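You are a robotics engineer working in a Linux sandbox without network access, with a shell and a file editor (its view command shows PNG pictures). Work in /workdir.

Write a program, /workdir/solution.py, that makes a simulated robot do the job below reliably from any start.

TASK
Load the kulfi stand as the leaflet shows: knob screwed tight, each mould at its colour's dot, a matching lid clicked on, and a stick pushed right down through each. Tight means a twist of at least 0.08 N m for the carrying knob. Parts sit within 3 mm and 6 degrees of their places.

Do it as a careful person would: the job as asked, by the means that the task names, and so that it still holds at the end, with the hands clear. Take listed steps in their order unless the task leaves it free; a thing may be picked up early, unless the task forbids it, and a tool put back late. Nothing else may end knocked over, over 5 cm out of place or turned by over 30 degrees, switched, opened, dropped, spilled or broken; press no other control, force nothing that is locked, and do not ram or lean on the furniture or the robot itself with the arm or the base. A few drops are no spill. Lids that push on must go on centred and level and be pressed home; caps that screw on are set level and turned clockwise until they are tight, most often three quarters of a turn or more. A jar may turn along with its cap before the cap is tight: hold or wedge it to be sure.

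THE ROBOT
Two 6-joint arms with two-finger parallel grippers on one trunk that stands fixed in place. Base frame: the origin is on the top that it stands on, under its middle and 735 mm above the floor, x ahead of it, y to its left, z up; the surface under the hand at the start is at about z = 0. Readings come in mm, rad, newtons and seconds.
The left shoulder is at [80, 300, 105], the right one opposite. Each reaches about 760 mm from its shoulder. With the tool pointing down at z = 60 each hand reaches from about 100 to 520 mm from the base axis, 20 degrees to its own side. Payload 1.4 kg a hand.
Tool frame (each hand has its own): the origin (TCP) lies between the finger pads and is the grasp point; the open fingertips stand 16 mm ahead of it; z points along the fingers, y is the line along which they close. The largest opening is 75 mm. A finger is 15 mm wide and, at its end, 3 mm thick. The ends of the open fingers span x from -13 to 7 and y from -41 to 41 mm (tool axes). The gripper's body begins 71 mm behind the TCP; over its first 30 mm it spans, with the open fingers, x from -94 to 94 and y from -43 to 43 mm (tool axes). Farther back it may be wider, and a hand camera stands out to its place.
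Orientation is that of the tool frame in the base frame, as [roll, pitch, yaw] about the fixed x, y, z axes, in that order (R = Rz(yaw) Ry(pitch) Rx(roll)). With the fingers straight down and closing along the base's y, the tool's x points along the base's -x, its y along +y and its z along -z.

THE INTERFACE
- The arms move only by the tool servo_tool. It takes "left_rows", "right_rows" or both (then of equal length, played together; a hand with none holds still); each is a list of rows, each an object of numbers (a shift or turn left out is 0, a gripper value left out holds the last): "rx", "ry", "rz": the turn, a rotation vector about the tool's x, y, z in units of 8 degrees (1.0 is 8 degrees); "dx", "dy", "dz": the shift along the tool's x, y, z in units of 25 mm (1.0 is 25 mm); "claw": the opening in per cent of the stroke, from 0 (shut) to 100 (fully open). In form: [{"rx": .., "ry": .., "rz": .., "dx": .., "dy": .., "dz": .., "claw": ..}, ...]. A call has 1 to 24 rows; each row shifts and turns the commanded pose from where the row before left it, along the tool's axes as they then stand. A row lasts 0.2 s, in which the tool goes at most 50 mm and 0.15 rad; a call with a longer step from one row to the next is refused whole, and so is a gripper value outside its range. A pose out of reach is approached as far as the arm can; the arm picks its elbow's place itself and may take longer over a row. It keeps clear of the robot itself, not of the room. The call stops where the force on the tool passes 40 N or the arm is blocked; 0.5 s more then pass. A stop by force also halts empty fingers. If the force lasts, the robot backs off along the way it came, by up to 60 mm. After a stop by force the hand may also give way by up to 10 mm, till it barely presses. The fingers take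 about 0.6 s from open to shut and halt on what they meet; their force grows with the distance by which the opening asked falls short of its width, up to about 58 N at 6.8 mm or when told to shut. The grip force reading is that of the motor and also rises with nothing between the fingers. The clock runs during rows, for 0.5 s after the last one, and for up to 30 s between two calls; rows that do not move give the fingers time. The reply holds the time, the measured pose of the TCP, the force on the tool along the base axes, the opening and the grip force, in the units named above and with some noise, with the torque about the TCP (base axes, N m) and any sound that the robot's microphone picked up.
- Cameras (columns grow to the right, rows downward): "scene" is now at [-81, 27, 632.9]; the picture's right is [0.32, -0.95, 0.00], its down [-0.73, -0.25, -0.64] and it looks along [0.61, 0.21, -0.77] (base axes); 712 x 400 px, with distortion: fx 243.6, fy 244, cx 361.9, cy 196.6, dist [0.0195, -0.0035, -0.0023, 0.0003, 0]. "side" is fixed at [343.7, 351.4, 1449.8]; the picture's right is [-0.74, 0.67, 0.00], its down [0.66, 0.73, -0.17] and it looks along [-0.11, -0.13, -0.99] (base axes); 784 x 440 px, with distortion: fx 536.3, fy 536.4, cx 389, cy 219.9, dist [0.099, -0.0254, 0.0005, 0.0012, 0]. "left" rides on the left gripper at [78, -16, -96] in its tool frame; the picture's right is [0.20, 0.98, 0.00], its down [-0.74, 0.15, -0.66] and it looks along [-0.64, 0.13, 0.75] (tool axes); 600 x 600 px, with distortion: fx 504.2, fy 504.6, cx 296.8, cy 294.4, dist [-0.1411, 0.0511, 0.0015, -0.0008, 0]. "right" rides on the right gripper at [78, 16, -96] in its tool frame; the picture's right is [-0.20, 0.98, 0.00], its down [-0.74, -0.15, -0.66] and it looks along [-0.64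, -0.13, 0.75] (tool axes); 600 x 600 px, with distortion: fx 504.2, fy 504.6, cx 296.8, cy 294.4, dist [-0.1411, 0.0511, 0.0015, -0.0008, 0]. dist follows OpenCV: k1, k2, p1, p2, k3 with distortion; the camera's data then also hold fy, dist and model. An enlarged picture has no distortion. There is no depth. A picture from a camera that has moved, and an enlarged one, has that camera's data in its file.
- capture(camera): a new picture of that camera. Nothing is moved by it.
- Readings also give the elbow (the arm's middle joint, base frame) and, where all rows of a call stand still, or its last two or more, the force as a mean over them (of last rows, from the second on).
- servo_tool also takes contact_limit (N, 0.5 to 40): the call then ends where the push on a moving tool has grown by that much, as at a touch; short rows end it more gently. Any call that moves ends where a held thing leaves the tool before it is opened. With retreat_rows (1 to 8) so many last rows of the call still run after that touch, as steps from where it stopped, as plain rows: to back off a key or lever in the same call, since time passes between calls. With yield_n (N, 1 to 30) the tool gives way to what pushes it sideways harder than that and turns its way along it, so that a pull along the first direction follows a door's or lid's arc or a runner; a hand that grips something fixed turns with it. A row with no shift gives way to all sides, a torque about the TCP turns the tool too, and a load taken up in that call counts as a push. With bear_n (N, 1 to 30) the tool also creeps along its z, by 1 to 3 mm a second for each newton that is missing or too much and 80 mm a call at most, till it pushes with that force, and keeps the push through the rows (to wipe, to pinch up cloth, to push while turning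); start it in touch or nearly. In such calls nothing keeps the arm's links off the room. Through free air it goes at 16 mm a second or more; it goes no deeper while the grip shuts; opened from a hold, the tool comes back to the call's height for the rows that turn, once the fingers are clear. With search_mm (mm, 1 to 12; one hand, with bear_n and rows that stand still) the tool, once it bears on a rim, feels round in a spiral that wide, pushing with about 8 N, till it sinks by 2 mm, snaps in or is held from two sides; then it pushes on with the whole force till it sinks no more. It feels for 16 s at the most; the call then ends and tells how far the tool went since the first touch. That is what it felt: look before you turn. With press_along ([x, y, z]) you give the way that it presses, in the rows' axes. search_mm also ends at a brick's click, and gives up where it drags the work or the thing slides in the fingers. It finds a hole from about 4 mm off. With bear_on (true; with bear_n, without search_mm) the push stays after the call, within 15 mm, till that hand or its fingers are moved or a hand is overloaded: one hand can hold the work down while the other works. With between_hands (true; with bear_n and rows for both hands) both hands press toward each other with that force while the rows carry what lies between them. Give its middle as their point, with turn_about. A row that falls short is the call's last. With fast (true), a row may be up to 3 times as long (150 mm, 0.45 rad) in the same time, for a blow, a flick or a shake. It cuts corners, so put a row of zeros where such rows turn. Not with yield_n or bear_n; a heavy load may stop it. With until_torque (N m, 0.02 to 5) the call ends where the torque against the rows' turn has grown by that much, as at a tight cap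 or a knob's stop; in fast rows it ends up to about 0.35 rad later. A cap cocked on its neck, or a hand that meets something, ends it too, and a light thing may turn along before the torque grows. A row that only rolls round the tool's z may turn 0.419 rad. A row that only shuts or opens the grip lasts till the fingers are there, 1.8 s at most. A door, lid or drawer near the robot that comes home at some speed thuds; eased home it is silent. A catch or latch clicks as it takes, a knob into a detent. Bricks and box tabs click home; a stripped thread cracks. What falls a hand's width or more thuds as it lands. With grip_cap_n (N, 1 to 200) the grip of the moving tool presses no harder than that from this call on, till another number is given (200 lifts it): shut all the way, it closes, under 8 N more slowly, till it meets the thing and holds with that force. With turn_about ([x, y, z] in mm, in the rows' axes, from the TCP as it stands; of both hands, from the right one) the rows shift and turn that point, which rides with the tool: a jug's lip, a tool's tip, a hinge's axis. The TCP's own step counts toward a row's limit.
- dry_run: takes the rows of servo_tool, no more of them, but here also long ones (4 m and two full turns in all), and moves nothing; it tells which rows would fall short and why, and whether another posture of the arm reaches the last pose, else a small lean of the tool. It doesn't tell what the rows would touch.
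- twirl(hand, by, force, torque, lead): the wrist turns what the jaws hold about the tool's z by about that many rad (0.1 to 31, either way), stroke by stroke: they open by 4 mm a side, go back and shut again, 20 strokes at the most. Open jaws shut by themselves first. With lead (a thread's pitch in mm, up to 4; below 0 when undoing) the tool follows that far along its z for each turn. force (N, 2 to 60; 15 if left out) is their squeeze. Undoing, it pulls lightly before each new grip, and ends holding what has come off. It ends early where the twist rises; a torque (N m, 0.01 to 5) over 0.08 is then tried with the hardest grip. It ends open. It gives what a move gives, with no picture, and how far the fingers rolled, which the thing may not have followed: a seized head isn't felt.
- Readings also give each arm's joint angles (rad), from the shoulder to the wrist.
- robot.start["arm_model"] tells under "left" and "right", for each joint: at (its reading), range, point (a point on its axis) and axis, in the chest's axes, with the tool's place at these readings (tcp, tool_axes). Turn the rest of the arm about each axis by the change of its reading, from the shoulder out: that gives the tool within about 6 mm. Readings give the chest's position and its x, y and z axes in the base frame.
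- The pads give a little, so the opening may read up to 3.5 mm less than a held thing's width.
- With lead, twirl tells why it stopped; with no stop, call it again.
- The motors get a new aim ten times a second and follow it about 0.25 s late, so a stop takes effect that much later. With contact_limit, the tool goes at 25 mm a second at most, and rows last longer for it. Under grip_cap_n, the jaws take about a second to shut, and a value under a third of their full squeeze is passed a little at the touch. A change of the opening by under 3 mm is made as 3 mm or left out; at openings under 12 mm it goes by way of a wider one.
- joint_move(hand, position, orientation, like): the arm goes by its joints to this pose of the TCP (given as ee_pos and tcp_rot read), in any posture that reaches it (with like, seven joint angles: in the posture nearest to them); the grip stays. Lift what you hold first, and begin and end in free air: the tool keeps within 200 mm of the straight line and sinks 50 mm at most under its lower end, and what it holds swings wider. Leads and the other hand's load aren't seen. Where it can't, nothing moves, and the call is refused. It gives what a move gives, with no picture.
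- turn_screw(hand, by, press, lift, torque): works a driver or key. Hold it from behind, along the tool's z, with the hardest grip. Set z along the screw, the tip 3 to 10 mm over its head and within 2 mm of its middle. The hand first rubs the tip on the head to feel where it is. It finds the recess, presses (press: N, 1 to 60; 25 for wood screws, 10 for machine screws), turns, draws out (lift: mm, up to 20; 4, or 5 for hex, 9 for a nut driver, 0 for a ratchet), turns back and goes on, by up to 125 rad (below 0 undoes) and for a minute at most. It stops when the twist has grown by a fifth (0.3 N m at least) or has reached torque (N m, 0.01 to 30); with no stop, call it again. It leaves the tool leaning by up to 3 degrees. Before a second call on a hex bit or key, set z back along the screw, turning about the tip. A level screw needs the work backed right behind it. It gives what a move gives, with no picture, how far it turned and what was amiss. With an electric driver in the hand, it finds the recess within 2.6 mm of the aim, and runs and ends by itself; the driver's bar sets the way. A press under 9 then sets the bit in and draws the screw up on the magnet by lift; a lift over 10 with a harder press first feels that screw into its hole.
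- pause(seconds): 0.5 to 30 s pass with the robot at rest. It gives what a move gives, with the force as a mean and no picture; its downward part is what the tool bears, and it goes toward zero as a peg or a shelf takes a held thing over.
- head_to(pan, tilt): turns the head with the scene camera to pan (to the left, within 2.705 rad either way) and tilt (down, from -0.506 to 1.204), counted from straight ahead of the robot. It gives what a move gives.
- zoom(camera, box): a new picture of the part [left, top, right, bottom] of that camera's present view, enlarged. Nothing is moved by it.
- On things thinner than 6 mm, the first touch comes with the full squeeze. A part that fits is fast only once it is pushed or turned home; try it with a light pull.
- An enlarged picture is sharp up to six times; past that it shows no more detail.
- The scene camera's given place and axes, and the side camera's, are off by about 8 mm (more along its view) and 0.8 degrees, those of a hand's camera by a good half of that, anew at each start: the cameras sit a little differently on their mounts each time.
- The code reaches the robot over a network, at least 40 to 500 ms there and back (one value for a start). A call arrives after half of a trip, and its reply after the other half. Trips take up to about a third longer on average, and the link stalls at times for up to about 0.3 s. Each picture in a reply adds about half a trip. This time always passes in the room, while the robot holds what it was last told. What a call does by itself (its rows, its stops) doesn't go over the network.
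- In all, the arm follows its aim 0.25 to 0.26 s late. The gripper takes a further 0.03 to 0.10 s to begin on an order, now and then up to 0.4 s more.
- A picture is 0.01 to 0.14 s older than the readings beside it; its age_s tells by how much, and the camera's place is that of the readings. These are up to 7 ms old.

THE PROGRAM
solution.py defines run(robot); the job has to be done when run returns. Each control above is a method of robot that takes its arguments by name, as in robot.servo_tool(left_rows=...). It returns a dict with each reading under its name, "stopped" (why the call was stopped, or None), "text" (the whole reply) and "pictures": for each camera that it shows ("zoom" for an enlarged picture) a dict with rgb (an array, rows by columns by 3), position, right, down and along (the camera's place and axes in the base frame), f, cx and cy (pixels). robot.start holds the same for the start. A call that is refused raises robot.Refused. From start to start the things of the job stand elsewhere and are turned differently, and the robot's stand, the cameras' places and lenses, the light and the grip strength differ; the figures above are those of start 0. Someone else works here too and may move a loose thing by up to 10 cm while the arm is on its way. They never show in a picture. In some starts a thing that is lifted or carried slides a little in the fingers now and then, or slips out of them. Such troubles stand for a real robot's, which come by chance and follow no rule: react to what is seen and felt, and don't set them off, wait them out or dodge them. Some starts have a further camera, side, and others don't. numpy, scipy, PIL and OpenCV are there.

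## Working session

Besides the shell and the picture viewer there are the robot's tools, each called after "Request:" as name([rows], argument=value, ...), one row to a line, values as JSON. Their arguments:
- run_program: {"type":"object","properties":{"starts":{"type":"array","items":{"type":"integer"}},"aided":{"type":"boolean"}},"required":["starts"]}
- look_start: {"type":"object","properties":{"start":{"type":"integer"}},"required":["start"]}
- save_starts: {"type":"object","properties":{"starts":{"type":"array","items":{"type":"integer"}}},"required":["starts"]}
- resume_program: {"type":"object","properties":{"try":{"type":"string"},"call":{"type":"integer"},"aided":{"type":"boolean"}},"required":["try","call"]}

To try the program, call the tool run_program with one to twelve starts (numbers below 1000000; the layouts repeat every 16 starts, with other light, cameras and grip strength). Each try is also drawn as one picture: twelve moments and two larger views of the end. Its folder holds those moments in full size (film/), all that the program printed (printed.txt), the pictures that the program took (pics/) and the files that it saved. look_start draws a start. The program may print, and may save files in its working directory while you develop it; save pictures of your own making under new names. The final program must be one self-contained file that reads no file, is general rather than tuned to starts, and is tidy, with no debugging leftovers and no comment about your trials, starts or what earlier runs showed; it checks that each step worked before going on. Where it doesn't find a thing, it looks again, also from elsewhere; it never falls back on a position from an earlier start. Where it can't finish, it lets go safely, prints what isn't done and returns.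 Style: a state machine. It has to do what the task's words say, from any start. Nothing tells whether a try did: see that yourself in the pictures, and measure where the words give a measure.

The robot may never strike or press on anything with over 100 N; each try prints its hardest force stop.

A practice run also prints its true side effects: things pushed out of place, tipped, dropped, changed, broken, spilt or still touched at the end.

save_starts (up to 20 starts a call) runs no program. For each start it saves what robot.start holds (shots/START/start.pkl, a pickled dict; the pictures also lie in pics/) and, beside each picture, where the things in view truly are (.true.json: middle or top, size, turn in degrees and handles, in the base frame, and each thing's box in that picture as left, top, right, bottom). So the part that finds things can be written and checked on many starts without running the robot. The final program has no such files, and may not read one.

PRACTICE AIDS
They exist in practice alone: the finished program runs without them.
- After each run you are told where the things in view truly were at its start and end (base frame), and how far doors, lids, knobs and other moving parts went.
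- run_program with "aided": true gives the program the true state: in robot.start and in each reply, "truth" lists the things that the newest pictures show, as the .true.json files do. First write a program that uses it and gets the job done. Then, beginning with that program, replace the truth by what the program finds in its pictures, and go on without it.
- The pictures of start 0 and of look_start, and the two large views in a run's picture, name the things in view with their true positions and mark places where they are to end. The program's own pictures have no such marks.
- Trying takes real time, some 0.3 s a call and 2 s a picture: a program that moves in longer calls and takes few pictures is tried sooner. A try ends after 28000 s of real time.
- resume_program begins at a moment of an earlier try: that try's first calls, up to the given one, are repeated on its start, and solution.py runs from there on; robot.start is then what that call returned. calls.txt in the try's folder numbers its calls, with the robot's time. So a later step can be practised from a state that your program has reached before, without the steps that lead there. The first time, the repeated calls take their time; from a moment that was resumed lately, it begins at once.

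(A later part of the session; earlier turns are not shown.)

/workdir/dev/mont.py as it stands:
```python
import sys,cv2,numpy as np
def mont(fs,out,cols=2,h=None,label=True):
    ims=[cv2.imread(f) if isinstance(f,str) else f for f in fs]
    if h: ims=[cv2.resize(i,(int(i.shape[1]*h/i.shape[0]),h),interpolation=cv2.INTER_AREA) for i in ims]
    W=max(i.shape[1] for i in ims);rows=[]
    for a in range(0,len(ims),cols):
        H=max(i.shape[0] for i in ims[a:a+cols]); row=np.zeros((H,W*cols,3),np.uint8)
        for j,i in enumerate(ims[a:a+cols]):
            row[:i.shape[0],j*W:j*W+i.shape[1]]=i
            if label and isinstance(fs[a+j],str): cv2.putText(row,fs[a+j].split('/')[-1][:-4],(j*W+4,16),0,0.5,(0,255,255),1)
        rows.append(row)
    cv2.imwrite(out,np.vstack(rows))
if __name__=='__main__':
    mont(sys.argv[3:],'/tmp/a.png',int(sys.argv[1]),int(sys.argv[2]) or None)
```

```bash
cd /workdir && cat src/h_hand.py
```

```text
# ---------------------------------------------------------------- taking and setting down

@dataclass
class Grip:
    """How a part is taken: the point of its axis at height comes to the point pad of the tool."""

    height: float
    pad: tuple
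    tilts: tuple        # angles in degrees between the fingers and the part's axis, best first
    width: float
    opening: float
    force: float
    hover: float        # how far above it the hand first looks
    lift: float


GRIPS = {KNOB: Grip(19.5, (0, 0, 0), (0,), 28.7, 46, 30, 45, 30),
         MOULD: Grip(81, (-2, 0, 0), (20, 25, 15), 41.6, 58, 30, 40, 50),
         LID: Grip(7.5, (0.5, 0, 12.5), (12, 18, 6, 24, 0), 49, 63, 40, 40, 35),
         STICK: Grip(104, (-1, 0, 3), (26, 30, 22), 7, 26, 50, 36, 45)}
# A lying part is taken aslant, so that it can be stood up, or else from above. Tilts and their costs:
LYING_TILTS = {-45: 0, 45: 0, -52: 8, 52: 8, -60: 16, 60: 16, 90: 300, -90: 300, 105: 300, -105: 300, 75: 300, -75: 300}
SPINS = turn(np.outer(np.arange(0, 360, 7.5) * DEG, UP))


def tool_for(hold, pose):
    """The TCP and tool axes that bring a part with this hold to this pose."""
    frame = pose.frame @ hold.frame.T
    return pose.origin - frame @ hold.origin, frame


class Hands:
    """Takes parts and sets them down, with a look before and after each step."""

    def __init__(self, room, eyes):
        self.room, self.eyes, self.right = room, eyes, eyes.arms[1]

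    def rate(self, arm, part, tcp, frames, rise, opening, ignore, floor):
        """A cost for coming down on each tool pose from rise above it; infinite where it can't be done.

        After setbacks with the part the costs are shaken, so that the next try goes another way.
        """
        cost = arm.random.uniform(0, 40 * part.setbacks, len(tcp))
        postures, slack = zip(*(arm.postures(tcp + UP * rise * share, frames) for share in (0, 0.3, 0.65, 1)))
        slack = np.min(slack, 0)
        able = slack > -np.inf
        if able.any():
            free = np.min([arm.clearance(q[able], opening, ignore, False, floor) for q in postures], 0)
            cost[able] += np.where(free > 1, 5 * np.maximum(14 - free, 0), np.inf)
        cost += np.interp(slack, [-0.1, 0, 0.12], [180, 30, 0]) + arm.effort(postures[-1], arm.posture) / 60
        return np.where(able, cost + np.abs(postures[0][:, 5]) * 8, np.inf)

    def plan_grip(self, arm, part, pose):
        """The cost of taking the part from a pose, the hold to aim for, and the part's pose spun to suit it."""
        grip, plans, poses = GRIPS[part.shape], [], [pose]
        floor = 0.0 if pose.at(grip.height)[2] < 45 and pose.world(part.shape.hull)[:, 2].min() < BOARD / 2 else BOARD
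        pad, tilts = grip.pad, dict(zip(grip.tilts, range(0, 99, 8)))
        if lean(pose.axis) > 50 * DEG:
            pad, tilts = (0, 0, max(grip.pad[2], 19 - part.shape.radius)), LYING_TILTS
            poses += [Pose(pose.at(STICK.height), pose.frame * [1, -1, -1])] * (part.shape is STICK)
        for pose, (tilt, penalty) in product(poses, tilts.items()):
            point, axes = pose.at(grip.height), tool_frame(0, tilt * DEG).T
            hold = Pose(pad - axes[:, 2] * grip.height, axes)
            frames = pose.frame @ SPINS @ axes.T
            tcp = point - frames @ pad
            cost = self.rate(arm, part, tcp, frames, grip.hover, grip.opening, [part], floor) + penalty
            cost += 200 * np.abs(frames[:, 2, 1]) + 3 * (12 - arm.sight(tcp, frames, point, [part])).clip(0, 15)
            if floor == 0:
                tips = tcp[:, None] + np.array([[0, 1, 0], [0, -1, 0]]) * (grip.opening / 2 + 2) @ frames.mT
                cost += 6 * (10 - self.room.elbow_room(tips).min(1).clip(0, 10))
            plans.append((cost.min(), hold, Pose(pose.origin, pose.frame @ SPINS[cost.argmin()])))
        return min(plans, key=lambda plan: plan[0])

    def glance(self, arm, part, radius, spread, view=None):
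        """Measure a part afresh with the hand camera; returns whether it was seen."""
        shape = part.shape
        view = view or arm.look(part.pose.world(shape.middle), 2 * max(shape.radius, shape.height / 2.4) + 2 * radius + 25)
        pose = self.eyes.measure(view, part, radius, spread)
        if pose:
            part.pose = aligned(pose, part.pose.frame)
        return pose is not None

    def sight(self, arm, part, radius, spread):
        if not self.glance(arm, part, radius, spread):
            if part.ring is None:
                part.lose()
            raise Trouble(f"the {part} is not seen where it was")

    def glance_fitted(self, arm, part):
        """Measure a part in the stand against the stand; returns whether it was seen."""
        view = self.eyes.register(arm, part.pose.at(part.shape.height - 12))
        return self.glance(arm, part, 4, (2, 1.5, 1 * DEG) if part.done else (3, 4, 2 * DEG), view)

    def take(self, arm, part, lift=True):
        grip = GRIPS[part.shape]
        for _ in range(3):
            cost, hold, part.pose = self.plan_grip(arm, part, part.pose)
            LOG('plan_grip', str(part), 'cost', cost, 'tilt', lean(-hold.axis) / DEG)  #dev
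            if cost == np.inf:
                raise Trouble(f"the {arm.hand} hand cannot get at the {part}")
            expected = part.pose
            arm.travel(arm.postures(*tool_for(hold, expected.raised(grip.hover)))[0], grip.opening)
            self.sight(arm, part, 20, self.eyes.resting(part, 6))
            if gap(part.pose.origin, expected.origin) < 8:
                break
        arm.settle(*tool_for(hold, part.pose.raised(grip.hover * 0.7)), within=2)
        arm.creep(*tool_for(hold, part.pose))
        self.sight(arm, part, 4, self.eyes.resting(part, 2))
        tcp, frame = tool_for(hold, part.pose)
        LOG('take off', (tcp - arm.pose[0]) @ frame)  #dev
        if np.linalg.norm(tcp - arm.pose[0]) > 9:
            raise Trouble(f"the hand was stopped short of the {part}")
        arm.settle(tcp, frame, within=1)
        self.grasp(arm, part)
        if lift:
            part.ring = None
            arm.creep(tcp + UP * grip.lift, frame)
            self.inspect(arm)

    def grasp(self, arm, part):
        grip, tool = GRIPS[part.shape], Pose(*arm.pose)
        arm.jaws(0, grip_cap_n=grip.force)
        if abs(arm.opening - grip.width + 1.5) > 4:
            arm.jaws(grip.opening)
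            raise Trouble(f"the fingers did not close on the {part}")
        arm.load, arm.hold = part, Pose(tool.local(part.pose.origin), tool.frame.T @ part.pose.frame)
        arm.hold.origin[1] -= arm.hold.at(grip.height)[1]

    def inspect(self, arm, view=None):
        """Measure how the part lies in the fingers; it may have slid or swung in them."""
        part, tool = arm.load, Pose(*arm.pose)
        shape, grip = part.shape, GRIPS[part.shape]
        view = view or arm.look(part.pose.world(shape.middle), 2 * max(shape.radius, shape.height / 2.4) + 40)
        expected, best = part.pose, None
        for sink, swung in ((0, 0), (5, 0), (0, -12), (0, 12), (10, 0), (5, -12), (5, 12), (0, -25), (0, 25)):
            if best is None or best.support < 0.6:
                pivot, rotation = expected.at(grip.height), turn(tool.frame[:, 1] * swung * DEG)
                part.pose = Pose(pivot - UP * sink + rotation @ (expected.origin - pivot), rotation @ expected.frame)
                pose = self.eyes.measure(view, part, 4, (1.0, 2.5, 1.5 * DEG) if shape is STICK else (3, 3, 4 * DEG))
                best = pose if pose and (best is None or pose.support > best.support + 0.05) else best
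        part.pose = aligned(best, expected.frame) if best else expected
        if best is None:
            raise Trouble(f"the {part} is not seen in the fingers")
        arm.hold = Pose(tool.local(part.pose.origin), tool.frame.T @ part.pose.frame)
        LOG('hold', arm.hold.at(grip.height), arm.hold.axis / DEG)  #dev

    def plan_bring(self, arm, target, hover, ignore):
        """The cost of bringing the held part down on a pose, and the posture at hover above it."""
        frames = target.frame @ SPINS @ arm.hold.frame.T
        tcp = target.origin - frames @ arm.hold.origin
        cost = self.rate(arm, arm.load, tcp, frames, hover, GRIPS[arm.load.shape].width + 12, ignore, 0.0)
        for rise in (hover, 0):
            point = target.at(max(rise * 0.7, arm.load.shape.height - 12))
            cost += 2.5 * (18 - arm.sight(tcp + UP * rise, frames, point, [STAND, *ignore])).clip(0, 25)
        if lean(target.axis) > 50 * DEG:
            cost += 400 * np.abs(frames[:, 2, 1])
        return cost.min(), arm.postures(tcp[cost.argmin()] + UP * hover, frames[cost.argmin()])[0]

    def bring(self, arm, target, hover, ignore):
        """Carry the part to hover above a pose."""
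        cost, posture = self.plan_bring(arm, target, hover, ignore)
        LOG('bring', str(arm.load), 'cost', cost)  #dev
        if cost == np.inf:
            raise Trouble(f"the {arm.hand} hand cannot bring the {arm.load} to its place")
        arm.travel(posture)
        self.inspect(arm)

    def aim(self, arm, target):
        """The tool pose that brings the held part to the target without spinning it."""
        return tool_for(arm.hold, aligned(target, arm.load.pose.frame))

    def enter(self, arm, ring, mouth, until):
        """Centre the held part by sight at mouth above its seat, and lower it to until above it."""
        part, room = arm.load, self.room
        arm.settle(*self.aim(arm, room.seat(part.shape, ring).raised(mouth + 4)), within=2.5)
        for attempt in range(8):
            self.inspect(arm, self.eyes.register(arm, part.pose.at(min(part.shape.height / 2, 25))))
            seat = room.seat(part.shape, ring)
            LOG('centre', seat.local(part.pose.origin), lean(part.pose.axis) / DEG)  #dev
            if gap(seat.at(mouth), part.pose.origin) < 0.7 + 0.1 * attempt:
                break
            arm.nudge(*self.aim(arm, seat.raised(mouth + 3)))
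        arm.creep(*self.aim(arm, seat.raised(until)))
        for feel in (False, True):
            if feel:
                arm.push(-seat.axis, 10, search_mm=4)
            self.inspect(arm)
            LOG('entered', seat.local(part.pose.origin))  #dev
            if seat.local(part.pose.origin)[2] < mouth - 3:
                part.ring = ring
                return
        raise Trouble(f"the {part} did not go in")

    def twist(self, arm, arc, weight):
        """Turn the held knob clockwise as far as the wrist goes; returns whether it resisted twice running.

        The hand aims weight mm too low, which holds the stand down.
        """
        stuck = False
        if weight:
            arm.slide(arm.pose[0] - UP * weight, arm.pose[1])
        while (angle := min(arm.reading[5] + 100 * DEG, 170 * DEG)) > 12 * DEG:
            tcp, frame = arm.pose
            stopped = arm.slide(tcp - UP * (angle / (2 * np.pi) + 0.3), turn(-UP * angle) @ frame,
                                arc=arc, until_torque=0.2)
            LOG('stroke', angle_between(frame, arm.pose[1]) / DEG, angle / DEG)  #dev
            if not stopped:
                break
            if stuck and angle_between(frame, arm.pose[1]) < 10 * DEG:
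                return True
            stuck, arc = True, 0.05
        if weight:
            arm.ease_off(-UP)
        return False

    def wind_back(self, arm):
        """Let go of the knob, turn the hand back and take hold again."""
        knob, arm.load = arm.load, None
        arm.jaws(GRIPS[KNOB].opening)
        tcp, frame = arm.pose
        arm.slide(tcp, turn(UP * min(85 * DEG - arm.reading[5], 170 * DEG)) @ frame, arc=0.14)
        if not self.glance_fitted(arm, knob):
            raise Trouble("the knob is not seen on the stud")
        arm.settle(knob.pose.at(GRIPS[KNOB].height), swing(arm.pose[1][:, 2], -self.room.stand.axis) @ arm.pose[1])
        self.grasp(arm, knob)

    def get_clear(self, arm):
        """Raise the hand over everything; it keeps hold of a part that is not in its place yet."""
        arm.check_load(wait=True)
        if arm.load and arm.load.ring is not None:
            arm.ease_off(-UP)
            self.let_go(arm, 5)
        tcp, frame = arm.pose
        heights = np.arange(tcp[2] + 5, 190, 5)[:, None]
        heights = heights[arm.postures(tcp * [1, 1, 0] + UP * heights, frame)[1] > -np.inf]
        if len(heights):
            arm.creep(tcp * [1, 1, 0] + UP * heights.max(), frame)

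    def let_go(self, arm, rise):
        """Open the fingers and draw the hand up off the part."""
        part = arm.load
        arm.load = None
        arm.jaws(GRIPS[part.shape].width + 12)
        tcp, frame = arm.pose
        arm.creep(tcp + UP * rise, frame)

    def lower(self, arm, target):
        """Bring the held part down until it rests, and let go of it."""
        if arm.creep(*self.aim(arm, target)) > 4:
            arm.ease_off(-UP)
        self.let_go(arm, GRIPS[arm.load.shape].hover)

    def set_down(self, arm, place):
        """Stand the held part on the table; where the hold forbids that, lay it down for a better one."""
        part, shape = arm.load, arm.load.shape
        target = upright(place)
        if lean(-arm.hold.axis) > 68 * DEG or shape is STICK:
            ways = [Pose(place - frame @ shape.middle, frame) for frame, _ in resting_ways(shape, False)]
            ways = [way.raised(-way.world(shape.hull)[:, 2].min()) for way in ways]
            taker = self.right if shape is STICK else arm
            target = min(ways, key=lambda way: self.plan_bring(arm, way, 20, [])[0] + self.plan_grip(taker, part, way)[0])
        self.bring(arm, target, 20, [])
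        arm.settle(*self.aim(arm, target.raised(6)), within=1.5)
        self.lower(arm, target.raised(-0.5))
        self.sight(arm, part, 8, (6, 3, 3 * DEG))

    def abandon(self, arm, place):
        """Put a part down by feel alone, when it is not known how it lies in the fingers."""
        part = arm.load
        lowest = part.pose.world(part.shape.hull)[:, 2].min()
        tcp, frame = arm.pose
        azimuth = np.arctan2(*(place - arm.chain.base)[1::-1])
        axes = tool_frame(azimuth, max(lean(-frame[:, 2]), 10 * DEG))
        arm.travel(arm.postures(place + UP * (tcp[2] - lowest + 40), axes)[0])
        arm.creep(place + UP * 20, axes, touch=16)
        arm.ease_off(-UP)
        self.let_go(arm, 40)
        part.lose()
```

```bash
cd /workdir && cat src/z_job.py; cat build.py; cat dev/w0.py; ls dev
```

```text
# ---------------------------------------------------------------- the job

# For each part: how high over its seat it begins to go in, how much higher it is first brought,
# and to what height it is lowered before it is worked home.
ENTRIES = {KNOB: (POST_TOP - KNOB_SEAT, 5, THREAD - 1),
           MOULD: (DECK - MOULD_SEAT, 8, 12),
           LID: (MOULD.height - LID_SEAT, 34, 4),
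           STICK: (LID_SEAT + LID.height - STICK_SEAT, 10, 60)}


class Job:
    """The state machine. Each state is a method that returns the next state, or None at the end."""

    PATIENCE = 16       # troubles after which the job is given up

    def __init__(self, robot):
        self.robot, self.room = robot, Room()
        self.left, self.right = self.arms = [Arm(robot, hand, self.room) for hand in ("left", "right")]
        self.left.other, self.right.other = self.right, self.left
        self.eyes = Eyes(robot, self.room, self.arms)
        self.hands = Hands(self.room, self.eyes)
        self.album, self.hints = [], []
        self.part = self.ring = None        # what is being fitted, and where
        self.calibrated, self.checks, self.troubles = False, 0, 0

    def run(self):
        state = self.survey
        state = RESTORE(self, DEV['snap'])  #dev
        while state:
            SNAP(self, state.__name__)  #dev
            LOG('STATE', state.__name__)  #dev
            if state.__name__ in STOP.split(): return  #dev
            try:
                state = state()
            except (Trouble, self.robot.Refused) as trouble:
                print(f"{state.__name__}: {trouble}")
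                LOG('TROUBLE', trouble)  #dev
                self.troubles += 1
                if self.part:
                    self.part.setbacks += 1
                if self.troubles < self.PATIENCE and state != self.finish:
                    state = self.recover if self.calibrated else self.survey
                else:
                    state = self.finish if self.troubles < self.PATIENCE + 3 else self.report

    # Helpers

    def park(self, arm):
        """Hold the hand high over its own side, out of the other arm's way."""
        side = np.sign(arm.chain.base[1])
        place = arm.chain.base + heading(side * 35 * DEG) * 210 + UP * 205
        if np.linalg.norm(arm.pose[0] - place) > 20:
            arm.travel(arm.postures(place, tool_frame(side * 35 * DEG, 20 * DEG))[0])

    def free_spot(self):
        """A bare spot of the table that both hands reach."""
        places = grid_around(np.array([220.0, 20, 0]), 130, 10)
        reach = np.max([np.linalg.norm(places - arm.chain.base, axis=1) for arm in self.arms], 0)
        held = [arm.load for arm in self.arms]
        free = np.minimum(self.room.elbow_room(places), self.room.distance(places + 10 * UP, held, 80.0) - 15)
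        return places[np.argmax(4 * np.minimum(free, 55) - np.maximum(reach, 340) - 0.2 * np.abs(places[:, 0] - 210))]

    def open_rings(self, shape):
        """The places that still lack a part of this shape, the farthest first."""
        rings = [POST] if shape is KNOB else sorted(
            range(6), key=lambda ring: -gap(self.room.stand.world(STAND.rings[ring]), self.right.chain.base))
        return [ring for ring in rings if not (part := self.room.in_ring(shape, ring)) or not part.done]

    def spare(self, shape, ring):
        """The part for this place: the one that is in it, in a hand, or else nearest; None if there is none."""
        colour = STAND.COLOURS[ring] if shape.colour == "any" else shape.colour
        loose = [part for part in self.room.all(shape) if part.colour == colour and part.ring is None and not part.lost]
        held = [part for part in loose if part in (self.left.load, self.right.load)]
        return self.room.in_ring(shape, ring) or min(
            held or loose, key=lambda part: gap(part.pose.origin, self.right.chain.base), default=None)

    def beneath(self):
        """The parts that the present one goes on or through."""
        below = {LID: [MOULD], STICK: [MOULD, LID]}.get(self.part.shape, [])
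        return [self.room.in_ring(shape, self.ring) for shape in below]

    def take_hold(self):
        """Have the present part in the right hand, where it stands in its place."""
        if self.right.load is not self.part:
            self.hands.take(self.right, self.part, lift=False)

    # States

    def survey(self):
        """Find the stand and most parts with the scene camera."""
        eyes, head, room = self.eyes, self.eyes.head, self.room
        for arm in self.arms:
            tcp, frame = arm.pose
            if tcp[2] < 160:
                outward = unit((tcp - arm.chain.base) * [1, 1, 0])
                arm.slide(tcp + UP * 25, frame)
                arm.slide(tcp * [1, 1, 0] + UP * 185, turn(np.cross(outward, UP) * 14 * DEG) @ frame)
        for arm in self.arms:
            self.park(arm)
        self.robot.head_to(pan=0.2 * np.sin(2.0 * self.troubles), tilt=1.0)
        head.look(np.array([280.0, 0, 0]), 900)
        for y in (-150, 0, -300, 150):
            room.stand = room.stand or eyes.stand_in(head.look(np.array([280.0, y, DECK]), 420), (280, y), 220)
        view = room.stand and head.look(room.stand.origin, 220)
        pose = view and eyes.stand_in(view, room.stand.origin, 30)
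        if not pose:
            room.stand = None
            raise Trouble("the stand is not in sight")
        eyes.calibration.sightings = []
        eyes.calibration.add(view, STAND, pose)
        eyes.calibration.solve()
        room.note_fixtures()
        self.album = eyes.overview()
        for shape in (LID, MOULD, KNOB):
            eyes.discover(self.album, shape, usual=True, needed=1)
        room.note_fixtures()
        return self.calibrate

    def calibrate(self):
        """Look at the stand from several sides with each hand, and work out the arms' errors."""
        room, eyes = self.room, self.eyes
        for arm, sides in ((self.right, ((0, 15), (-55, 10), (-30, 30), (30, 32), (65, 12), (20, 5))),
                           (self.left, ((0, 12), (-30, 25), (30, 15)))):
            self.park(arm.other)
            ahead, seen = np.arctan2(*(room.stand.origin - arm.chain.base)[1::-1]), 0
            for side, tilt in sides:
                if eyes.vantage(arm, room.stand.origin, ahead + side * DEG, tilt * DEG):
                    view = arm.look(room.stand.origin + 10 * UP, 200)
                    pose = eyes.stand_in(view, room.stand.origin, 70)
                    if pose:
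                        eyes.calibration.add(view, STAND, pose)
                        seen += 1
            if seen < len(sides) / 3:
                raise Trouble(f"the {arm.hand} hand does not see the stand")
        eyes.calibration.solve()
        return self.inventory

    def inventory(self):
        """Look at all parts from near by, and refine the calibration with them."""
        room, eyes = self.room, self.eyes
        seen = [(view, part, pose) for view in self.album for part in room.parts
                if eyes.in_sight(view, part) and (pose := eyes.measure(view, part, 10, eyes.resting(part, 10)))]
        for view, part, pose in seen:
            eyes.calibration.add(view, part, pose)
        near = []
        for arm, shapes, places in (
                (self.left, (LID, MOULD), ((-40, 210, 0), (-15, 270, 25), (-10, 160, -50), (15, 260, -25),
                                           (35, 290, 20), (55, 170, 45), (10, 220, 60), (-45, 130, -60))),
                (self.right, (KNOB,), ((38, 370, -30), (38, 370, 20), (-10, 190, -45), (-10, 250, 10), (-15, 200, 50)))):
            self.park(arm.other)
            for bearing, reach, side in places:
                point = arm.chain.base + heading(bearing * DEG) * reach + UP * 50
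                if eyes.vantage(arm, point, (bearing + side) * DEG):
                    eyes.calibration.add_fingers(arm)
                    near.append(arm.look(point, 400))
                    for part in eyes.review(near[-1], shapes, 25):
                        eyes.calibration.add(near[-1], part, part.pose)
                    eyes.calibration.solve()
        eyes.calibration.solve(0.7)
        for view in self.album + near:
            camera, state = view.source
            view.eye, view.frame = camera.camera(state, camera.errors)
        for view in self.album:
            room.note_table(view)
        DEV['job'], DEV['views'] = self, near + self.album  #dev
        if 'census' in STOP: return None  #dev
        self.hints = eyes.census(near + self.album)
        room.note_fixtures()
        self.calibrated = True
        TRUTH(self)  #dev
        return self.choose if eyes.complete() else self.search

    def choose(self):
        """Go on with the first step of the leaflet that is not done."""
        self.part, held = None, [arm.load for arm in self.arms]
        for shape, work in ((KNOB, self.screw), (MOULD, self.seat), (LID, self.click), (STICK, self.push)):
            rings = self.open_rings(shape)
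            options = [(part, ring) for ring in rings if (part := self.spare(shape, ring))]
            if options:
                self.part, self.ring = min(options, key=lambda option: (
                    option[0] not in held, option[0].setbacks, option[0].ring is None))
                for arm in self.arms:
                    if arm.load not in (None, self.part):
                        self.hands.set_down(arm, self.free_spot())
                return self.fetch if self.part.ring is None else work
            if rings:
                raise Trouble(f"a {shape.name} is missing")
        self.checks += 1
        return self.check if self.checks < 3 else self.finish

    def fetch(self):
        """Get the part into the right hand, held from above; a far or lying one is set down on the way."""
        part = self.part
        for _ in range(5):
            arm = next((arm for arm in self.arms if arm.load is part), None)
            if arm is None:
                arm = self.right if gap(part.pose.origin, self.right.chain.base) < 430 else self.left
                self.park(arm.other)
                self.hands.take(arm, part)
            if arm is self.right and lean(-arm.hold.axis) < (65 if part.shape is STICK else 38) * DEG:
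                return self.insert
            self.hands.set_down(arm, self.free_spot())
        raise Trouble(f"the {part} does not stay upright")

    def insert(self):
        """Bring the held part over its place and start it in."""
        arm, hands, part = self.right, self.hands, self.part
        mouth, hover, until = ENTRIES[part.shape]
        self.park(self.left)
        hands.bring(arm, self.room.seat(part.shape, self.ring), mouth + hover, self.beneath())
        for support in self.beneath()[-1:]:
            hands.glance_fitted(arm, support)
        hands.enter(arm, self.ring, mouth, until)
        return self.choose

    def screw(self):
        """Turn the knob clockwise, stroke by stroke, until it resists on its shoulder."""
        arm, hands, room, knob = self.right, self.hands, self.room, self.part
        self.take_hold()
        axes = room.stand.frame
        for _ in range(24):
            near, follows = room.offset(knob)[1] < 1.8, angle_between(axes, room.stand.frame) > 5 * DEG
            if hands.twist(arm, 0.05 if near or follows else 0.12, 10 * follows) and room.offset(knob)[1] < 2:
                knob.home = True
                hands.let_go(arm, 20)
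                return self.verify
            hands.wind_back(arm)
        raise Trouble("the knob does not get tight")

    def seat(self):
        """Stand the mould down in the middle of its ring."""
        arm, hands, seat = self.right, self.hands, self.room.seat(MOULD, self.ring)
        if arm.load is None:
            self.take_hold()
            arm.creep(arm.pose[0] + 14 * UP, arm.pose[1])
            hands.inspect(arm, self.eyes.register(arm, self.part.pose.at(45)))
            seat = self.room.seat(MOULD, self.ring)
        arm.settle(*hands.aim(arm, seat.raised(12)), within=0.8)
        hands.lower(arm, seat.raised(-3))
        self.part.home = True
        return self.verify

    def click(self):
        """Press the lid on until it snaps; one that has been pressed twice in its place is on."""
        arm, lid = self.right, self.part
        again = arm.load is None
        self.take_hold()
        for force in (25, 30):
            lid.home = arm.push(-self.room.stand.axis, force) or lid.home
            LOG('after push', lid.home, self.room.offset(lid))  #dev
            if lid.home:
                break
        lid.home = lid.home or again
        self.hands.let_go(arm, 35)
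        return self.verify

    def push(self):
        """Push the stick right down."""
        arm, hands, stick = self.right, self.hands, self.part
        self.take_hold()
        for height in (35, 8):
            if self.room.offset(stick)[1] > height:
                arm.creep(*hands.aim(arm, self.room.seat(STICK, self.ring).raised(height)))
                LOG('lowered', self.room.offset(stick))  #dev
        arm.push(-self.room.stand.axis, 15)
        LOG('after push', self.room.offset(stick))  #dev
        stick.home = True
        hands.let_go(arm, 30)
        return self.verify

    def verify(self):
        """Measure the part that was just let go, if need be from other sides."""
        arm, part = self.right, self.part
        top = part.pose.at(part.shape.height)
        outward = np.arctan2(*(top - self.room.stand.origin)[1::-1])
        for side in (None, 100, -100, 180):
            if side is None or self.eyes.vantage(arm, top, outward + side * DEG, height=top[2] + 60):
                if self.hands.glance_fitted(arm, part):
                    LOG('seated', str(part), part.home, self.room.offset(part))  #dev
                    part.done = part.home and self.room.sits(part, 0.3 * part.setbacks)
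                    if part.done:
                        return self.choose
        raise Trouble(f"the {part} is not home")

    def check(self):
        """Look the stand over from three sides, and see what is in it and what has come out of place."""
        arm, eyes, room = self.right, self.eyes, self.room
        self.park(self.left)
        ahead = np.arctan2(*(room.stand.origin - arm.chain.base)[1::-1])
        views = [eyes.register(arm, room.stand.origin + 50 * UP, 230) for side in (-50, 0, 50)
                 if eyes.vantage(arm, room.stand.origin + 50 * UP, ahead + side * DEG, 25 * DEG, 215.0)]
        eyes.audit(views)
        if not any(self.open_rings(shape) for shape in COUNTS):
            return self.finish
        return self.choose if eyes.complete() else self.search

    def recover(self):
        """Get the hands clear, and make sure of what they hold and of the stand."""
        for arm in self.arms:
            self.hands.get_clear(arm)
        for arm in self.arms:
            try:
                if arm.load:
                    self.hands.inspect(arm)
            except Trouble:
                self.park(arm.other)
                self.hands.abandon(arm, self.free_spot())
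        for arm in self.arms:
            self.park(arm)
        self.eyes.relocate()
        return self.check

    def search(self):
        """Look for missing parts with the head, and then from near by, at the likeliest places first."""
        eyes, room = self.eyes, self.room
        for arm in self.arms:
            self.park(arm)
        overview = eyes.overview()
        last = [part.pose.world(part.shape.middle) * [1, 1, 0] + 25 * UP for part in room.parts if part.lost]
        tour = [np.array([x, y, 25.0]) for x in (160, 320) for y in range(-450, 481, 155)]
        tour.sort(key=lambda place: min((gap(place, other) for other in last), default=-place[1]))
        places, visited = self.hints[:3] + eyes.census(overview)[:3] + last + tour, []
        self.hints = []
        while places and not eyes.complete():
            place = places.pop(0)
            if all(gap(place, other) > 30 for other in visited):
                visited.append(place)
                arm = self.right if place[1] < 60 else self.left
                self.park(arm.other)
                ahead = np.arctan2(*(place - arm.chain.base)[1::-1])
                views = [arm.look(place, 300) for side in (-45, 0, 45) if eyes.vantage(arm, place, ahead + side * DEG)]
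                places[:0] = eyes.census(views, overview)[:1] if views else []
        if not any(part.done for part in room.parts):
            room.note_fixtures()
        TRUTH(self)  #dev
        if not eyes.complete() and self.part is None and self.troubles > 1:
            return self.finish
        return self.choose

    def finish(self):
        """Put down what is held, and draw the hands clear."""
        for arm in self.arms:
            self.hands.get_clear(arm)
            if arm.load:
                self.hands.abandon(arm, self.free_spot())
            self.park(arm)
        return self.report

    def report(self):
        """Tell what is not done."""
        left = {shape.name: count - sum(part.done for part in self.room.all(shape)) for shape, count in COUNTS.items()}
        undone = ", ".join(f"{count} x {name}" for name, count in left.items() if count)
        print(f"Not done: {undone}." if undone else "The kulfi stand is loaded.")
        return None


def run(robot):
    Job(robot).run()
import glob,sys,re,os
def text(final=False,resume=()):
    s=''.join(open(f).read() for f in sorted(glob.glob('/workdir/src/*.py')))
    if final: return ''.join(l for l in s.splitlines(True) if not l.rstrip().endswith('#dev'))
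    return s+open('/workdir/dev/devpart.py').read()+f'RESUME = {resume!r}\n'+''.join(f'{k} = {os.environ.get(k,"")!r}\n' for k in ('STOP','DROP','BEGIN'))
def resume(a):
    return (sorted(glob.glob(f'/workdir/runs/{a[0]}*'))[0],int(a[1]),int(a[2]) if len(a)>2 else 0) if a else ()
if __name__=='__main__':
    a=sys.argv[1:]
    s=text(True) if a==['final'] else text(False,resume(a))
    compile(s,'solution.py','exec'); open('/workdir/solution.py','w').write(s); print(len(s.splitlines()),'lines')
# at(run, call): Job restored from a snapshot, with the current src; recview(job, run, call): a recorded view
import sys,os; sys.path[:0]=['/workdir','/workdir/dev']
import build; exec(compile(build.text(),'sol','exec'))
from mont import mont
os.makedirs('/tmp/w',exist_ok=True); os.chdir('/tmp/w')
def LOG(*a): pass
def folder(run): return sorted(glob.glob(f'/workdir/runs/{run}*'))[0]
def at(run,call):
    D=LOAD(folder(run),call)
    class R: Refused=RuntimeError
    rb=R(); rb.start=D['start']; job=Job(rb); RESTORE(job,D); return job
_old={}
def recview(job,run,call):
    name,kw,r=_old.setdefault(run,None) and _old[run][call] or _old.__setitem__(run,RECORDS(folder(run))) or _old[run][call]
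    p=dict(r['pictures']['zoom']); p['rgb']=cv2.imread(p['file'])[...,::-1].copy(); job.robot.zoom=lambda **k:dict(pictures=dict(zoom=p))
    cam={'scene':job.eyes.head,'left':job.left,'right':job.right}[kw['camera']]
    if kw['camera']!='scene': cam.opening=r.get(cam.hand+'_opening') or next(_old[run][n][2][cam.hand+'_opening'] for n in range(call,0,-1) if cam.hand+'_opening' in _old[run][n][2])
    return cam.look(np.array([200.,0,0]),100)
def overlay(view,items,hidden=None,text=None):
    im=view.rgb[...,::-1].copy()
    for shape,pose in items:
        for u in view.project(visible_outline(view,shape,pose,hidden)[0]): cv2.circle(im,(int(u[0]*16),int(u[1]*16)),16,(0,0,255) if shape.name not in('mould','lid') else (255,0,0),-1,cv2.LINE_AA,4)
    if text: cv2.putText(im,text,(4,20),0,0.7,(0,255,255),2)
    return im
at.py
base0.py
c1.py
devpart.py
devpart_old.py
ed.py
exp1.py
g1.pkl
g1.py
g2.pkl
g2.py
g3.py
g4.py
g5.pkl
g5.py
g6.py
g7.py
g8.py
kin0.py
lib.py
mont.py
sum.sh
t1.py
t2.py
t3.pkl
t3.py
t4.py
t5.pkl
t5.py
t6.py
t7.py
t8.py
t9.py
u1.py
u1b.py
u2.py
u3.py
u4.py
u5.py
u6.py
v1.py
v2.py
v3.py
v4.py
v5.py
v6.py
v7.py
views.py
vis0.py
w0.py
w1.py
w2.py
w3.py
```

```bash
cd /workdir && cat dev/devpart.py dev/sum.sh dev/ed.py; grep -h "STATE\|TROUBLE" runs/018_start2/log.txt | tail -30; ls runs/018_start2/snaps | sort -n | tail -5
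```

```text
# ================================================================ dev only
import os, pickle, time, traceback, glob
np.set_printoptions(precision=2, suppress=True, linewidth=200, legacy='1.25')
DEV = dict(n=0, log=None, shots=0, t0=time.time(), truth=None, time=0)
def LOG(*a):
    if DEV['log'] is None: DEV['log'] = open('log.txt', 'w')
    print('%d|%.0f' % (DEV['n'], DEV['time']), *[round(float(x), 2) if isinstance(x, (float, np.floating)) else x for x in a], file=DEV['log'], flush=True)
def SHOW(view, items, text, hidden=None, guess=None):
    sh, po = items[0]
    if po is None: LOG('see', text, None); return
    LOG('see', text, 'sup', po.support, po.origin, 'lean', lean(po.axis) / DEG, *(('d', po.world(sh.middle) - guess.world(sh.middle)) if guess else ()))
    if not DEV.get('draw'): return
    im = view.rgb[..., ::-1].copy()
    P, T = visible_outline(view, sh, po, hidden)
    for u in view.project(P): cv2.circle(im, (int(u[0] * 16), int(u[1] * 16)), 16, (255, 0, 0) if sh.name in ('mould', 'lid') else (0, 0, 255), -1, cv2.LINE_AA, 4)
    cv2.putText(im, '%d %s %.2f' % (DEV['n'], text, po.support), (4, 20), 0, 0.7, (0, 255, 255), 2)
    DEV['shots'] += 1; os.makedirs('fits', exist_ok=True); cv2.imwrite('fits/%04d_%03d.jpg' % (DEV['n'], DEV['shots'] % 1000), im)
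def TRUTH(job):
    pickle.dump([(s[0].hand if hasattr(s[0],"hand") else "head", s[1], "stand" if s[2] is STAND else (str(s[2]), s[2].shape.height, s[2].pose.origin.copy()), s[3], s[4]) for s in job.eyes.calibration.sightings], open("sight.pkl", "wb"))
    T = list(DEV.get('alltruth', {}).values())
    for p in job.room.parts:
        c = p.pose.world(p.shape.middle); t = min(T, key=lambda t: np.linalg.norm(c - t['centre']), default=None)
        LOG('part', str(p), c, 'lean', lean(p.pose.axis) / DEG, 'err', c - t['centre'] if t and np.linalg.norm(c - t['centre']) < 30 else None)
def SNAP(job, state):
    room = job.room; P = lambda p: p and (p.origin, p.frame); I = lambda p: room.parts.index(p) if p else None
    start = {k: v for k, v in job.robot.start.items() if k not in ('truth', 'text')}
    start['pictures'] = {k: dict(p, rgb=p['rgb'].shape) for k, p in start['pictures'].items()}
    D = dict(state=state, stand=P(room.stand), parts=[dict(vars(p), shape=p.shape.name, pose=P(p.pose)) for p in room.parts],
             holders=[(b.low, b.high) for b in room.holders], leaflet=room.leaflet, basket=room.basket, bare=np.packbits(room.bare),
             arms=[(a.errors, a.reading, a.opening, I(a.load), P(a.hold), a.random) for a in job.arms], head=(job.eyes.head.errors, job.eyes.head.stated),
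             start=start, part=I(job.part), job={k: v for k, v in vars(job).items() if k in ('ring', 'calibrated', 'checks', 'troubles', 'hints')})
    os.makedirs('snaps', exist_ok=True)
    if not os.path.exists('snaps/%d.pkl' % DEV['n']): pickle.dump(D, open('snaps/%d.pkl' % DEV['n'], 'wb'))
def RESTORE(job, D):
    if not D: return job.survey
    room = job.room; P = lambda p: p and Pose(*p); S = {s.name: s for s in COUNTS}
    room.stand = P(D['stand']); room.parts = [Part(**dict(p, shape=S[p['shape']], pose=P(p['pose']))) for p in D['parts']]; I = lambda i: None if i is None else room.parts[i]
    room.holders = [Box(*b) for b in D['holders']]; room.leaflet, room.basket = D['leaflet'], D['basket']
    room.bare = np.unpackbits(D['bare'])[:room.bare.size].reshape(room.bare.shape) > 0
    for a, (e, q, o, l, h, r) in zip(job.arms, D['arms']):
        a.correct(e); a.reading, a.opening, a.load, a.hold, a.random = q, o, I(l), P(h), r
    job.eyes.head.errors, job.eyes.head.stated = D['head']; vars(job).update(D['job']); job.part = I(D['part'])
    return getattr(job, BEGIN or D['state'])
def LOAD(source, first):
    D = pickle.load(open(f'{source}/snaps/{first}.pkl', 'rb'))
    for p in D['start']['pictures'].values(): p['rgb'] = np.zeros(p['rgb'], np.uint8)
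    return D
def RECORDS(source):
    f = open(source + '/rec.pkl', 'rb'); old = {}
    while True:
        try: r = pickle.load(f)
        except Exception: break
        old[r[3] if len(r) > 3 else len(old)] = r[:3]
    pics = sorted(glob.glob(source + '/pics/*_zoom.png'), key=lambda f: int(os.path.basename(f).split('_')[0]))
    for n in sorted(old)[::-1]:
        for k, p in old[n][2].get('pictures', {}).items():
            if not os.path.isabs(p['file']): p['file'] = pics.pop() if k == 'zoom' else source + '/' + p['file']
    return old
class Recorder:
    """Logs calls; begins at a snapshot of an earlier try and replays its calls up to `upto`."""
    def __init__(self, robot, source=None, first=0, upto=0):
        self.robot, self.upto, self.old = robot, upto, RECORDS(source) if upto > first else {}
        self.out = open('rec.pkl', 'wb'); self.Refused = getattr(robot, 'Refused', RuntimeError)
        DEV['snap'] = LOAD(source, first) if first else None
        self.start = DEV['snap']['start'] if first else self.keep('start', {}, self.recall(0) if source else robot.start)
        DEV['n'] = first
    def recall(self, n):
        r = self.old[n][2]
        return dict(r, pictures={k: dict(p, rgb=cv2.imread(p['file'])[..., ::-1].copy()) for k, p in r.get('pictures', {}).items()})
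    def keep(self, name, kw, r):
        lean_r = dict(r, pictures={k: dict({a: b for a, b in p.items() if a != 'rgb'}, file=p.get('file') or 'pics/%03d_%s.png' % (DEV['n'], k)) for k, p in (r.get('pictures') or {}).items()})
        pickle.dump((name, kw, lean_r, DEV['n']), self.out); self.out.flush(); return r
    def __getattr__(self, name):
        def call(**kw):
            DEV['n'] += 1
            if DEV['n'] <= self.upto:
                if DEV['n'] not in self.old or self.old[DEV['n']][0] != name: raise SystemExit('replay ends at %d (%s)' % (DEV['n'], name))
                r = self.recall(DEV['n'])
            else: r = getattr(self.robot, name)(**kw)
            DEV['time'] = r.get('time', DEV['time'])
            if name != 'zoom':
                h = 'left' if 'left_rows' in kw or kw.get('hand') == 'left' else 'right'
                extra = [l for l in r['text'].split('\n') if l and not l.startswith(('left_', 'right_', 'time:', 'chest', 'head pan', 'truth', 'left joints allow', 'right joints allow'))]
                LOG('  ', name[:5], h[0], len(kw.get(h + '_rows', ())), {k: v for k, v in kw.items() if 'rows' not in k} or '', r.get(h + '_ee_pos'), 'F', r.get(h + '_ft_force'), 'T', r.get(h + '_wrist_torque'), 'o', r.get(h + '_opening'), r.get(h + '_grasp_force'), (r.get('stopped') or '')[:70], ' '.join(extra)[:300])
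            for t in r.get('truth') or ():
                key = (t['name'], tuple(t['centre']), t.get('tilt'), t.get('turned', t.get('turn', t.get('yaw'))) if 'knob' in t['name'] else '')
                if key not in DEV.setdefault('known', set()) and DEV['n'] > 12: LOG('     truth', *key)
                DEV['known'].add(key); DEV.setdefault('alltruth', {})[key[:2]] = t
            return self.keep(name, kw, r)
        return call
_run = run
def run(robot):
    try: _run(Recorder(robot, *RESUME))
    except Exception: LOG(traceback.format_exc()); print(traceback.format_exc()[-500:])
    LOG('END real', time.time() - DEV['t0'], 'cpu', time.process_time())
#!/bin/bash
# sum.sh RUN [pattern]: key lines of a run's log
for d in /workdir/runs/$1*; do echo "== $d"; grep -E "${2:-TROUBLE|seated|knob \(|push|Trace|Error|END|STATE (search|finish)|click|thud|crack}" $d/log.txt | grep -v truth | cut -c1-${3:-200}; done
def ed(f,*pairs):
    p='/workdir/'+f; s=open(p).read()
    for a,b in zip(pairs[::2],pairs[1::2]):
        assert s.count(a)==1,(s.count(a),a)
        s=s.replace(a,b)
    open(p,'w').write(s)
def between(f,a,b,new):
    p='/workdir/'+f; s=open(p).read(); i=s.index(a); j=s.index(b,i) if b else len(s)
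    open(p,'w').write(s[:i]+new+s[j:])
236|421 TROUBLE the stand is not as it was
236|421 STATE recover
238|424 STATE check
240|426 TROUBLE the stand is not as it was
240|426 STATE recover
242|429 STATE check
244|431 TROUBLE the stand is not as it was
244|431 STATE recover
246|434 STATE check
248|436 TROUBLE the stand is not as it was
248|436 STATE recover
250|439 STATE check
252|442 TROUBLE the stand is not as it was
252|442 STATE recover
254|444 STATE check
256|447 TROUBLE the stand is not as it was
256|447 STATE recover
258|449 STATE check
260|452 TROUBLE the stand is not as it was
260|452 STATE recover
262|454 STATE check
264|457 TROUBLE the stand is not as it was
264|457 STATE recover
266|460 STATE check
268|462 TROUBLE the stand is not as it was
268|462 STATE recover
270|465 STATE check
272|468 TROUBLE the stand is not as it was
272|468 STATE finish
273|470 STATE reportls: cannot access 'runs/018_start2/snaps': No such file or directory
```

View /workdir/start0/pics/000_scene.png

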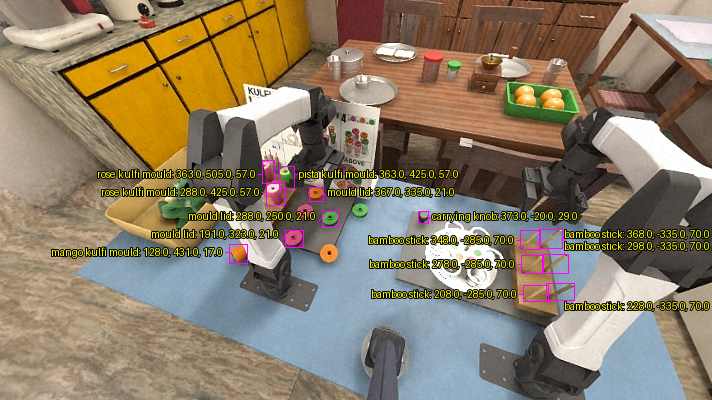

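```bash
cd /workdir && cat dev/w3.py; cat dev/w2.py | head -50; python3 dev/w3.py | tail -40
```

```text
exec(open('/workdir/dev/w0.py').read())
import re
out,st=pickle.load(open('/workdir/runs/020_start9/dry.pkl','rb'))
class R: pass
rb=R(); rb.start=st; arm=Arm(rb,'left',Room())
for t in list(dict.fromkeys(o[1] for o in out))[:5]: print(t[:500].replace('\n',' | '))
ok=[];bad=[]
for line,t in out:
    m=re.findall(r'row (\d+)[^;]*?body',t); first=re.search(r'row (\d+)',t)
    if not first: ok+=list(line[7:]); continue
    k=int(first.group(1)); ok+=list(line[7:k])
    if m and int(m[0])==k: bad.append(line[k])
ok,bad=np.array(ok),np.array(bad); print(len(ok),len(bad)); pickle.dump((ok,bad),open('/workdir/cache/dry.pkl','wb'))
def own(q):
    c,r=hand_spheres(75); c,r=np.vstack([c,arm.mount.origin+[7,0,-9]]),np.r_[r,22]
    tcp,fr=arm.chain.forward(q); hand=tcp[:,None]+c@fr.transpose(0,2,1); sh,el=arm.chain.joints(q)[:,:2].transpose(1,0,2)
    return np.array([(np.linalg.norm(hand-ce[...,None,:],axis=-1)-48-r).min(1) for ce in (arm.chain.base+40*UP,sh,(2*sh+el)/3,(sh+2*el)/3)]).T
a,b=own(ok),own(bad)
print('ok',np.percentile(a.min(1),[0,1,5,10,25]),'bad',np.percentile(b.min(1),[0,25,50,75,90,95,100]))
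for i in np.argsort(-b.min(1))[:25]: print(b[i].round(),(bad[i]/DEG).round(),(arm.chain.forward(bad[i])[0]-arm.chain.base).round())
exec(open('/workdir/dev/w0.py').read())
def SHOW(view,items,text,*a): print(text,items[0][1].support)
job=at('018_start2',210); v=recview(job,'018_start2',211); job.right.look=lambda *a:v
job.eyes.register(job.right,job.room.stand.at(90))
job=at('018_start9',402); part=[p for p in job.room.parts if lean(p.pose.axis)>1][0]
c,h,p=job.hands.plan_grip(job.left,part,part.pose); print(c,lean(-h.axis)/DEG)
left hand would fall short: row 24 (row 24: the arm would meet the robot's body; short by 8.0 mm and 0.0 rad; no clear posture reaches the last pose from here; it does with the tool turned by [-0.262, 0.07, 0.0] rad about the base axes)
every row is in reach
left hand would fall short: row 24 (row 24: the arm would meet the robot's body; short by 4.0 mm and 0.0 rad; no clear posture reaches the last pose from here; it does with the tool turned by [-0.14, 0.227, -0.017] rad about the base axes)
left hand would fall short: row 14, 15, 16, 17, 18, 19, 20, 21, 22, 23, 24 (row 14: the arm would meet the robot's body; short by 7.0 mm and 0.0 rad; no clear posture reaches the last pose from here; it does with the tool turned by [0.175, 0.489, 0.105] rad about the base axes)
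left hand would fall short: row 6, 7, 8, 9, 10, 11, 12, 13, 14, 15, 16, 17, 18, 19, 20, 21, 22, 23, 24 (row 6: the arm would meet the robot's body; short by 34.0 mm and 0.175 rad; no clear posture reaches the last pose from here; it does with the tool turned by [0.384, 0.297, 0.192] rad about the base axes)
3339 169
ok [-22.86 -10.14  -1.67   4.98  20.03] bad [-28.21 -11.71  -5.83  11.76  74.43  96.39 138.63]
[158. 139. 168. 195.] [-96.  -4.  42. -55.   8.  67.] [ -48. -284.   28.]
[171. 150. 137. 154.] [-75.  27.  15. -21. -19.  49.] [ -18. -268.   25.]
[143. 121. 147. 181.] [-77.   2.  38. -41. -13.  79.] [ -18. -263.   30.]
[221. 175. 131. 120.] [-101.   20.   -3.   -9.   22.   34.] [ -18. -295.  107.]
[156. 118. 117. 153.] [-84.   6.  21. -30. -33. -48.] [ -35. -280.   76.]
[130. 111. 143. 179.] [-77.  -6.  46. -48. -25.  88.] [ -54. -265.   53.]
[161. 138. 117. 107.] [-79.  18.  13. -13. -16.  30.] [ -22. -243.   74.]
[123. 102. 116. 160.] [-101.    4.   37.  -38.    0.  -55.] [  -6. -231.   16.]
[170. 118.  97. 119.] [-116.    2.   14.  -18.   30.   32.] [ -51. -252.  128.]
[131.  95.  96. 137.] [-100.    5.   27.  -17.   11.  -71.] [  35. -218.   71.]
[158. 115.  91. 113.] [-96.  16.  15. -22.  24.  22.] [  26. -259.   62.]
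[196. 141.  95.  90.] [-95.  10.   6. -17.  -2.   8.] [ -35. -274.  112.]
[112.  86. 119. 159.] [-95.  -4.  42. -39.  12. -61.] [  53. -222.   37.]
[165. 116.  83.  96.] [-94.  12.  16. -21.  -1. -29.] [   1. -252.   64.]
[103.  81. 128. 178.] [-115.  -21.   55.  -54.   23.   51.] [ -64. -215.   32.]
[141.  94.  81. 114.] [-91.   5.  25. -32.   3. -28.] [  27. -252.   54.]
[160. 116.  79.  89.] [-107.   23.   15.  -24.   40.   -4.] [  27. -283.   64.]
[106.  73.  99. 150.] [-114.   -4.   39.  -29.   15.  -67.] [  -6. -211.   56.]
[202. 146.  90.  72.] [-104.   17.    1.  -11.    2.   -9.] [ -53. -271.  105.]
[121.  75.  67. 109.] [-87.   6.  29. -35.  14. -17.] [  67. -236.   45.]
[148.  94.  66.  91.] [-85.   6.  19. -26.  -8.  -8.] [   5. -252.   78.]
[ 95.  66.  89. 144.] [-84.   3.  36. -20. -19. -95.] [   9. -186.   29.]
[133.  83.  63.  96.] [-105.    7.   23.  -27.   29.    4.] [  15. -252.   78.]
[152.  96.  50.  59.] [-94.  14.  17. -14.  25.   1.] [  56. -220.   86.]
[63. 53. 47. 71.] [-92.  16.  34. -17.  13. -36.] [  57. -142.   37.]
```

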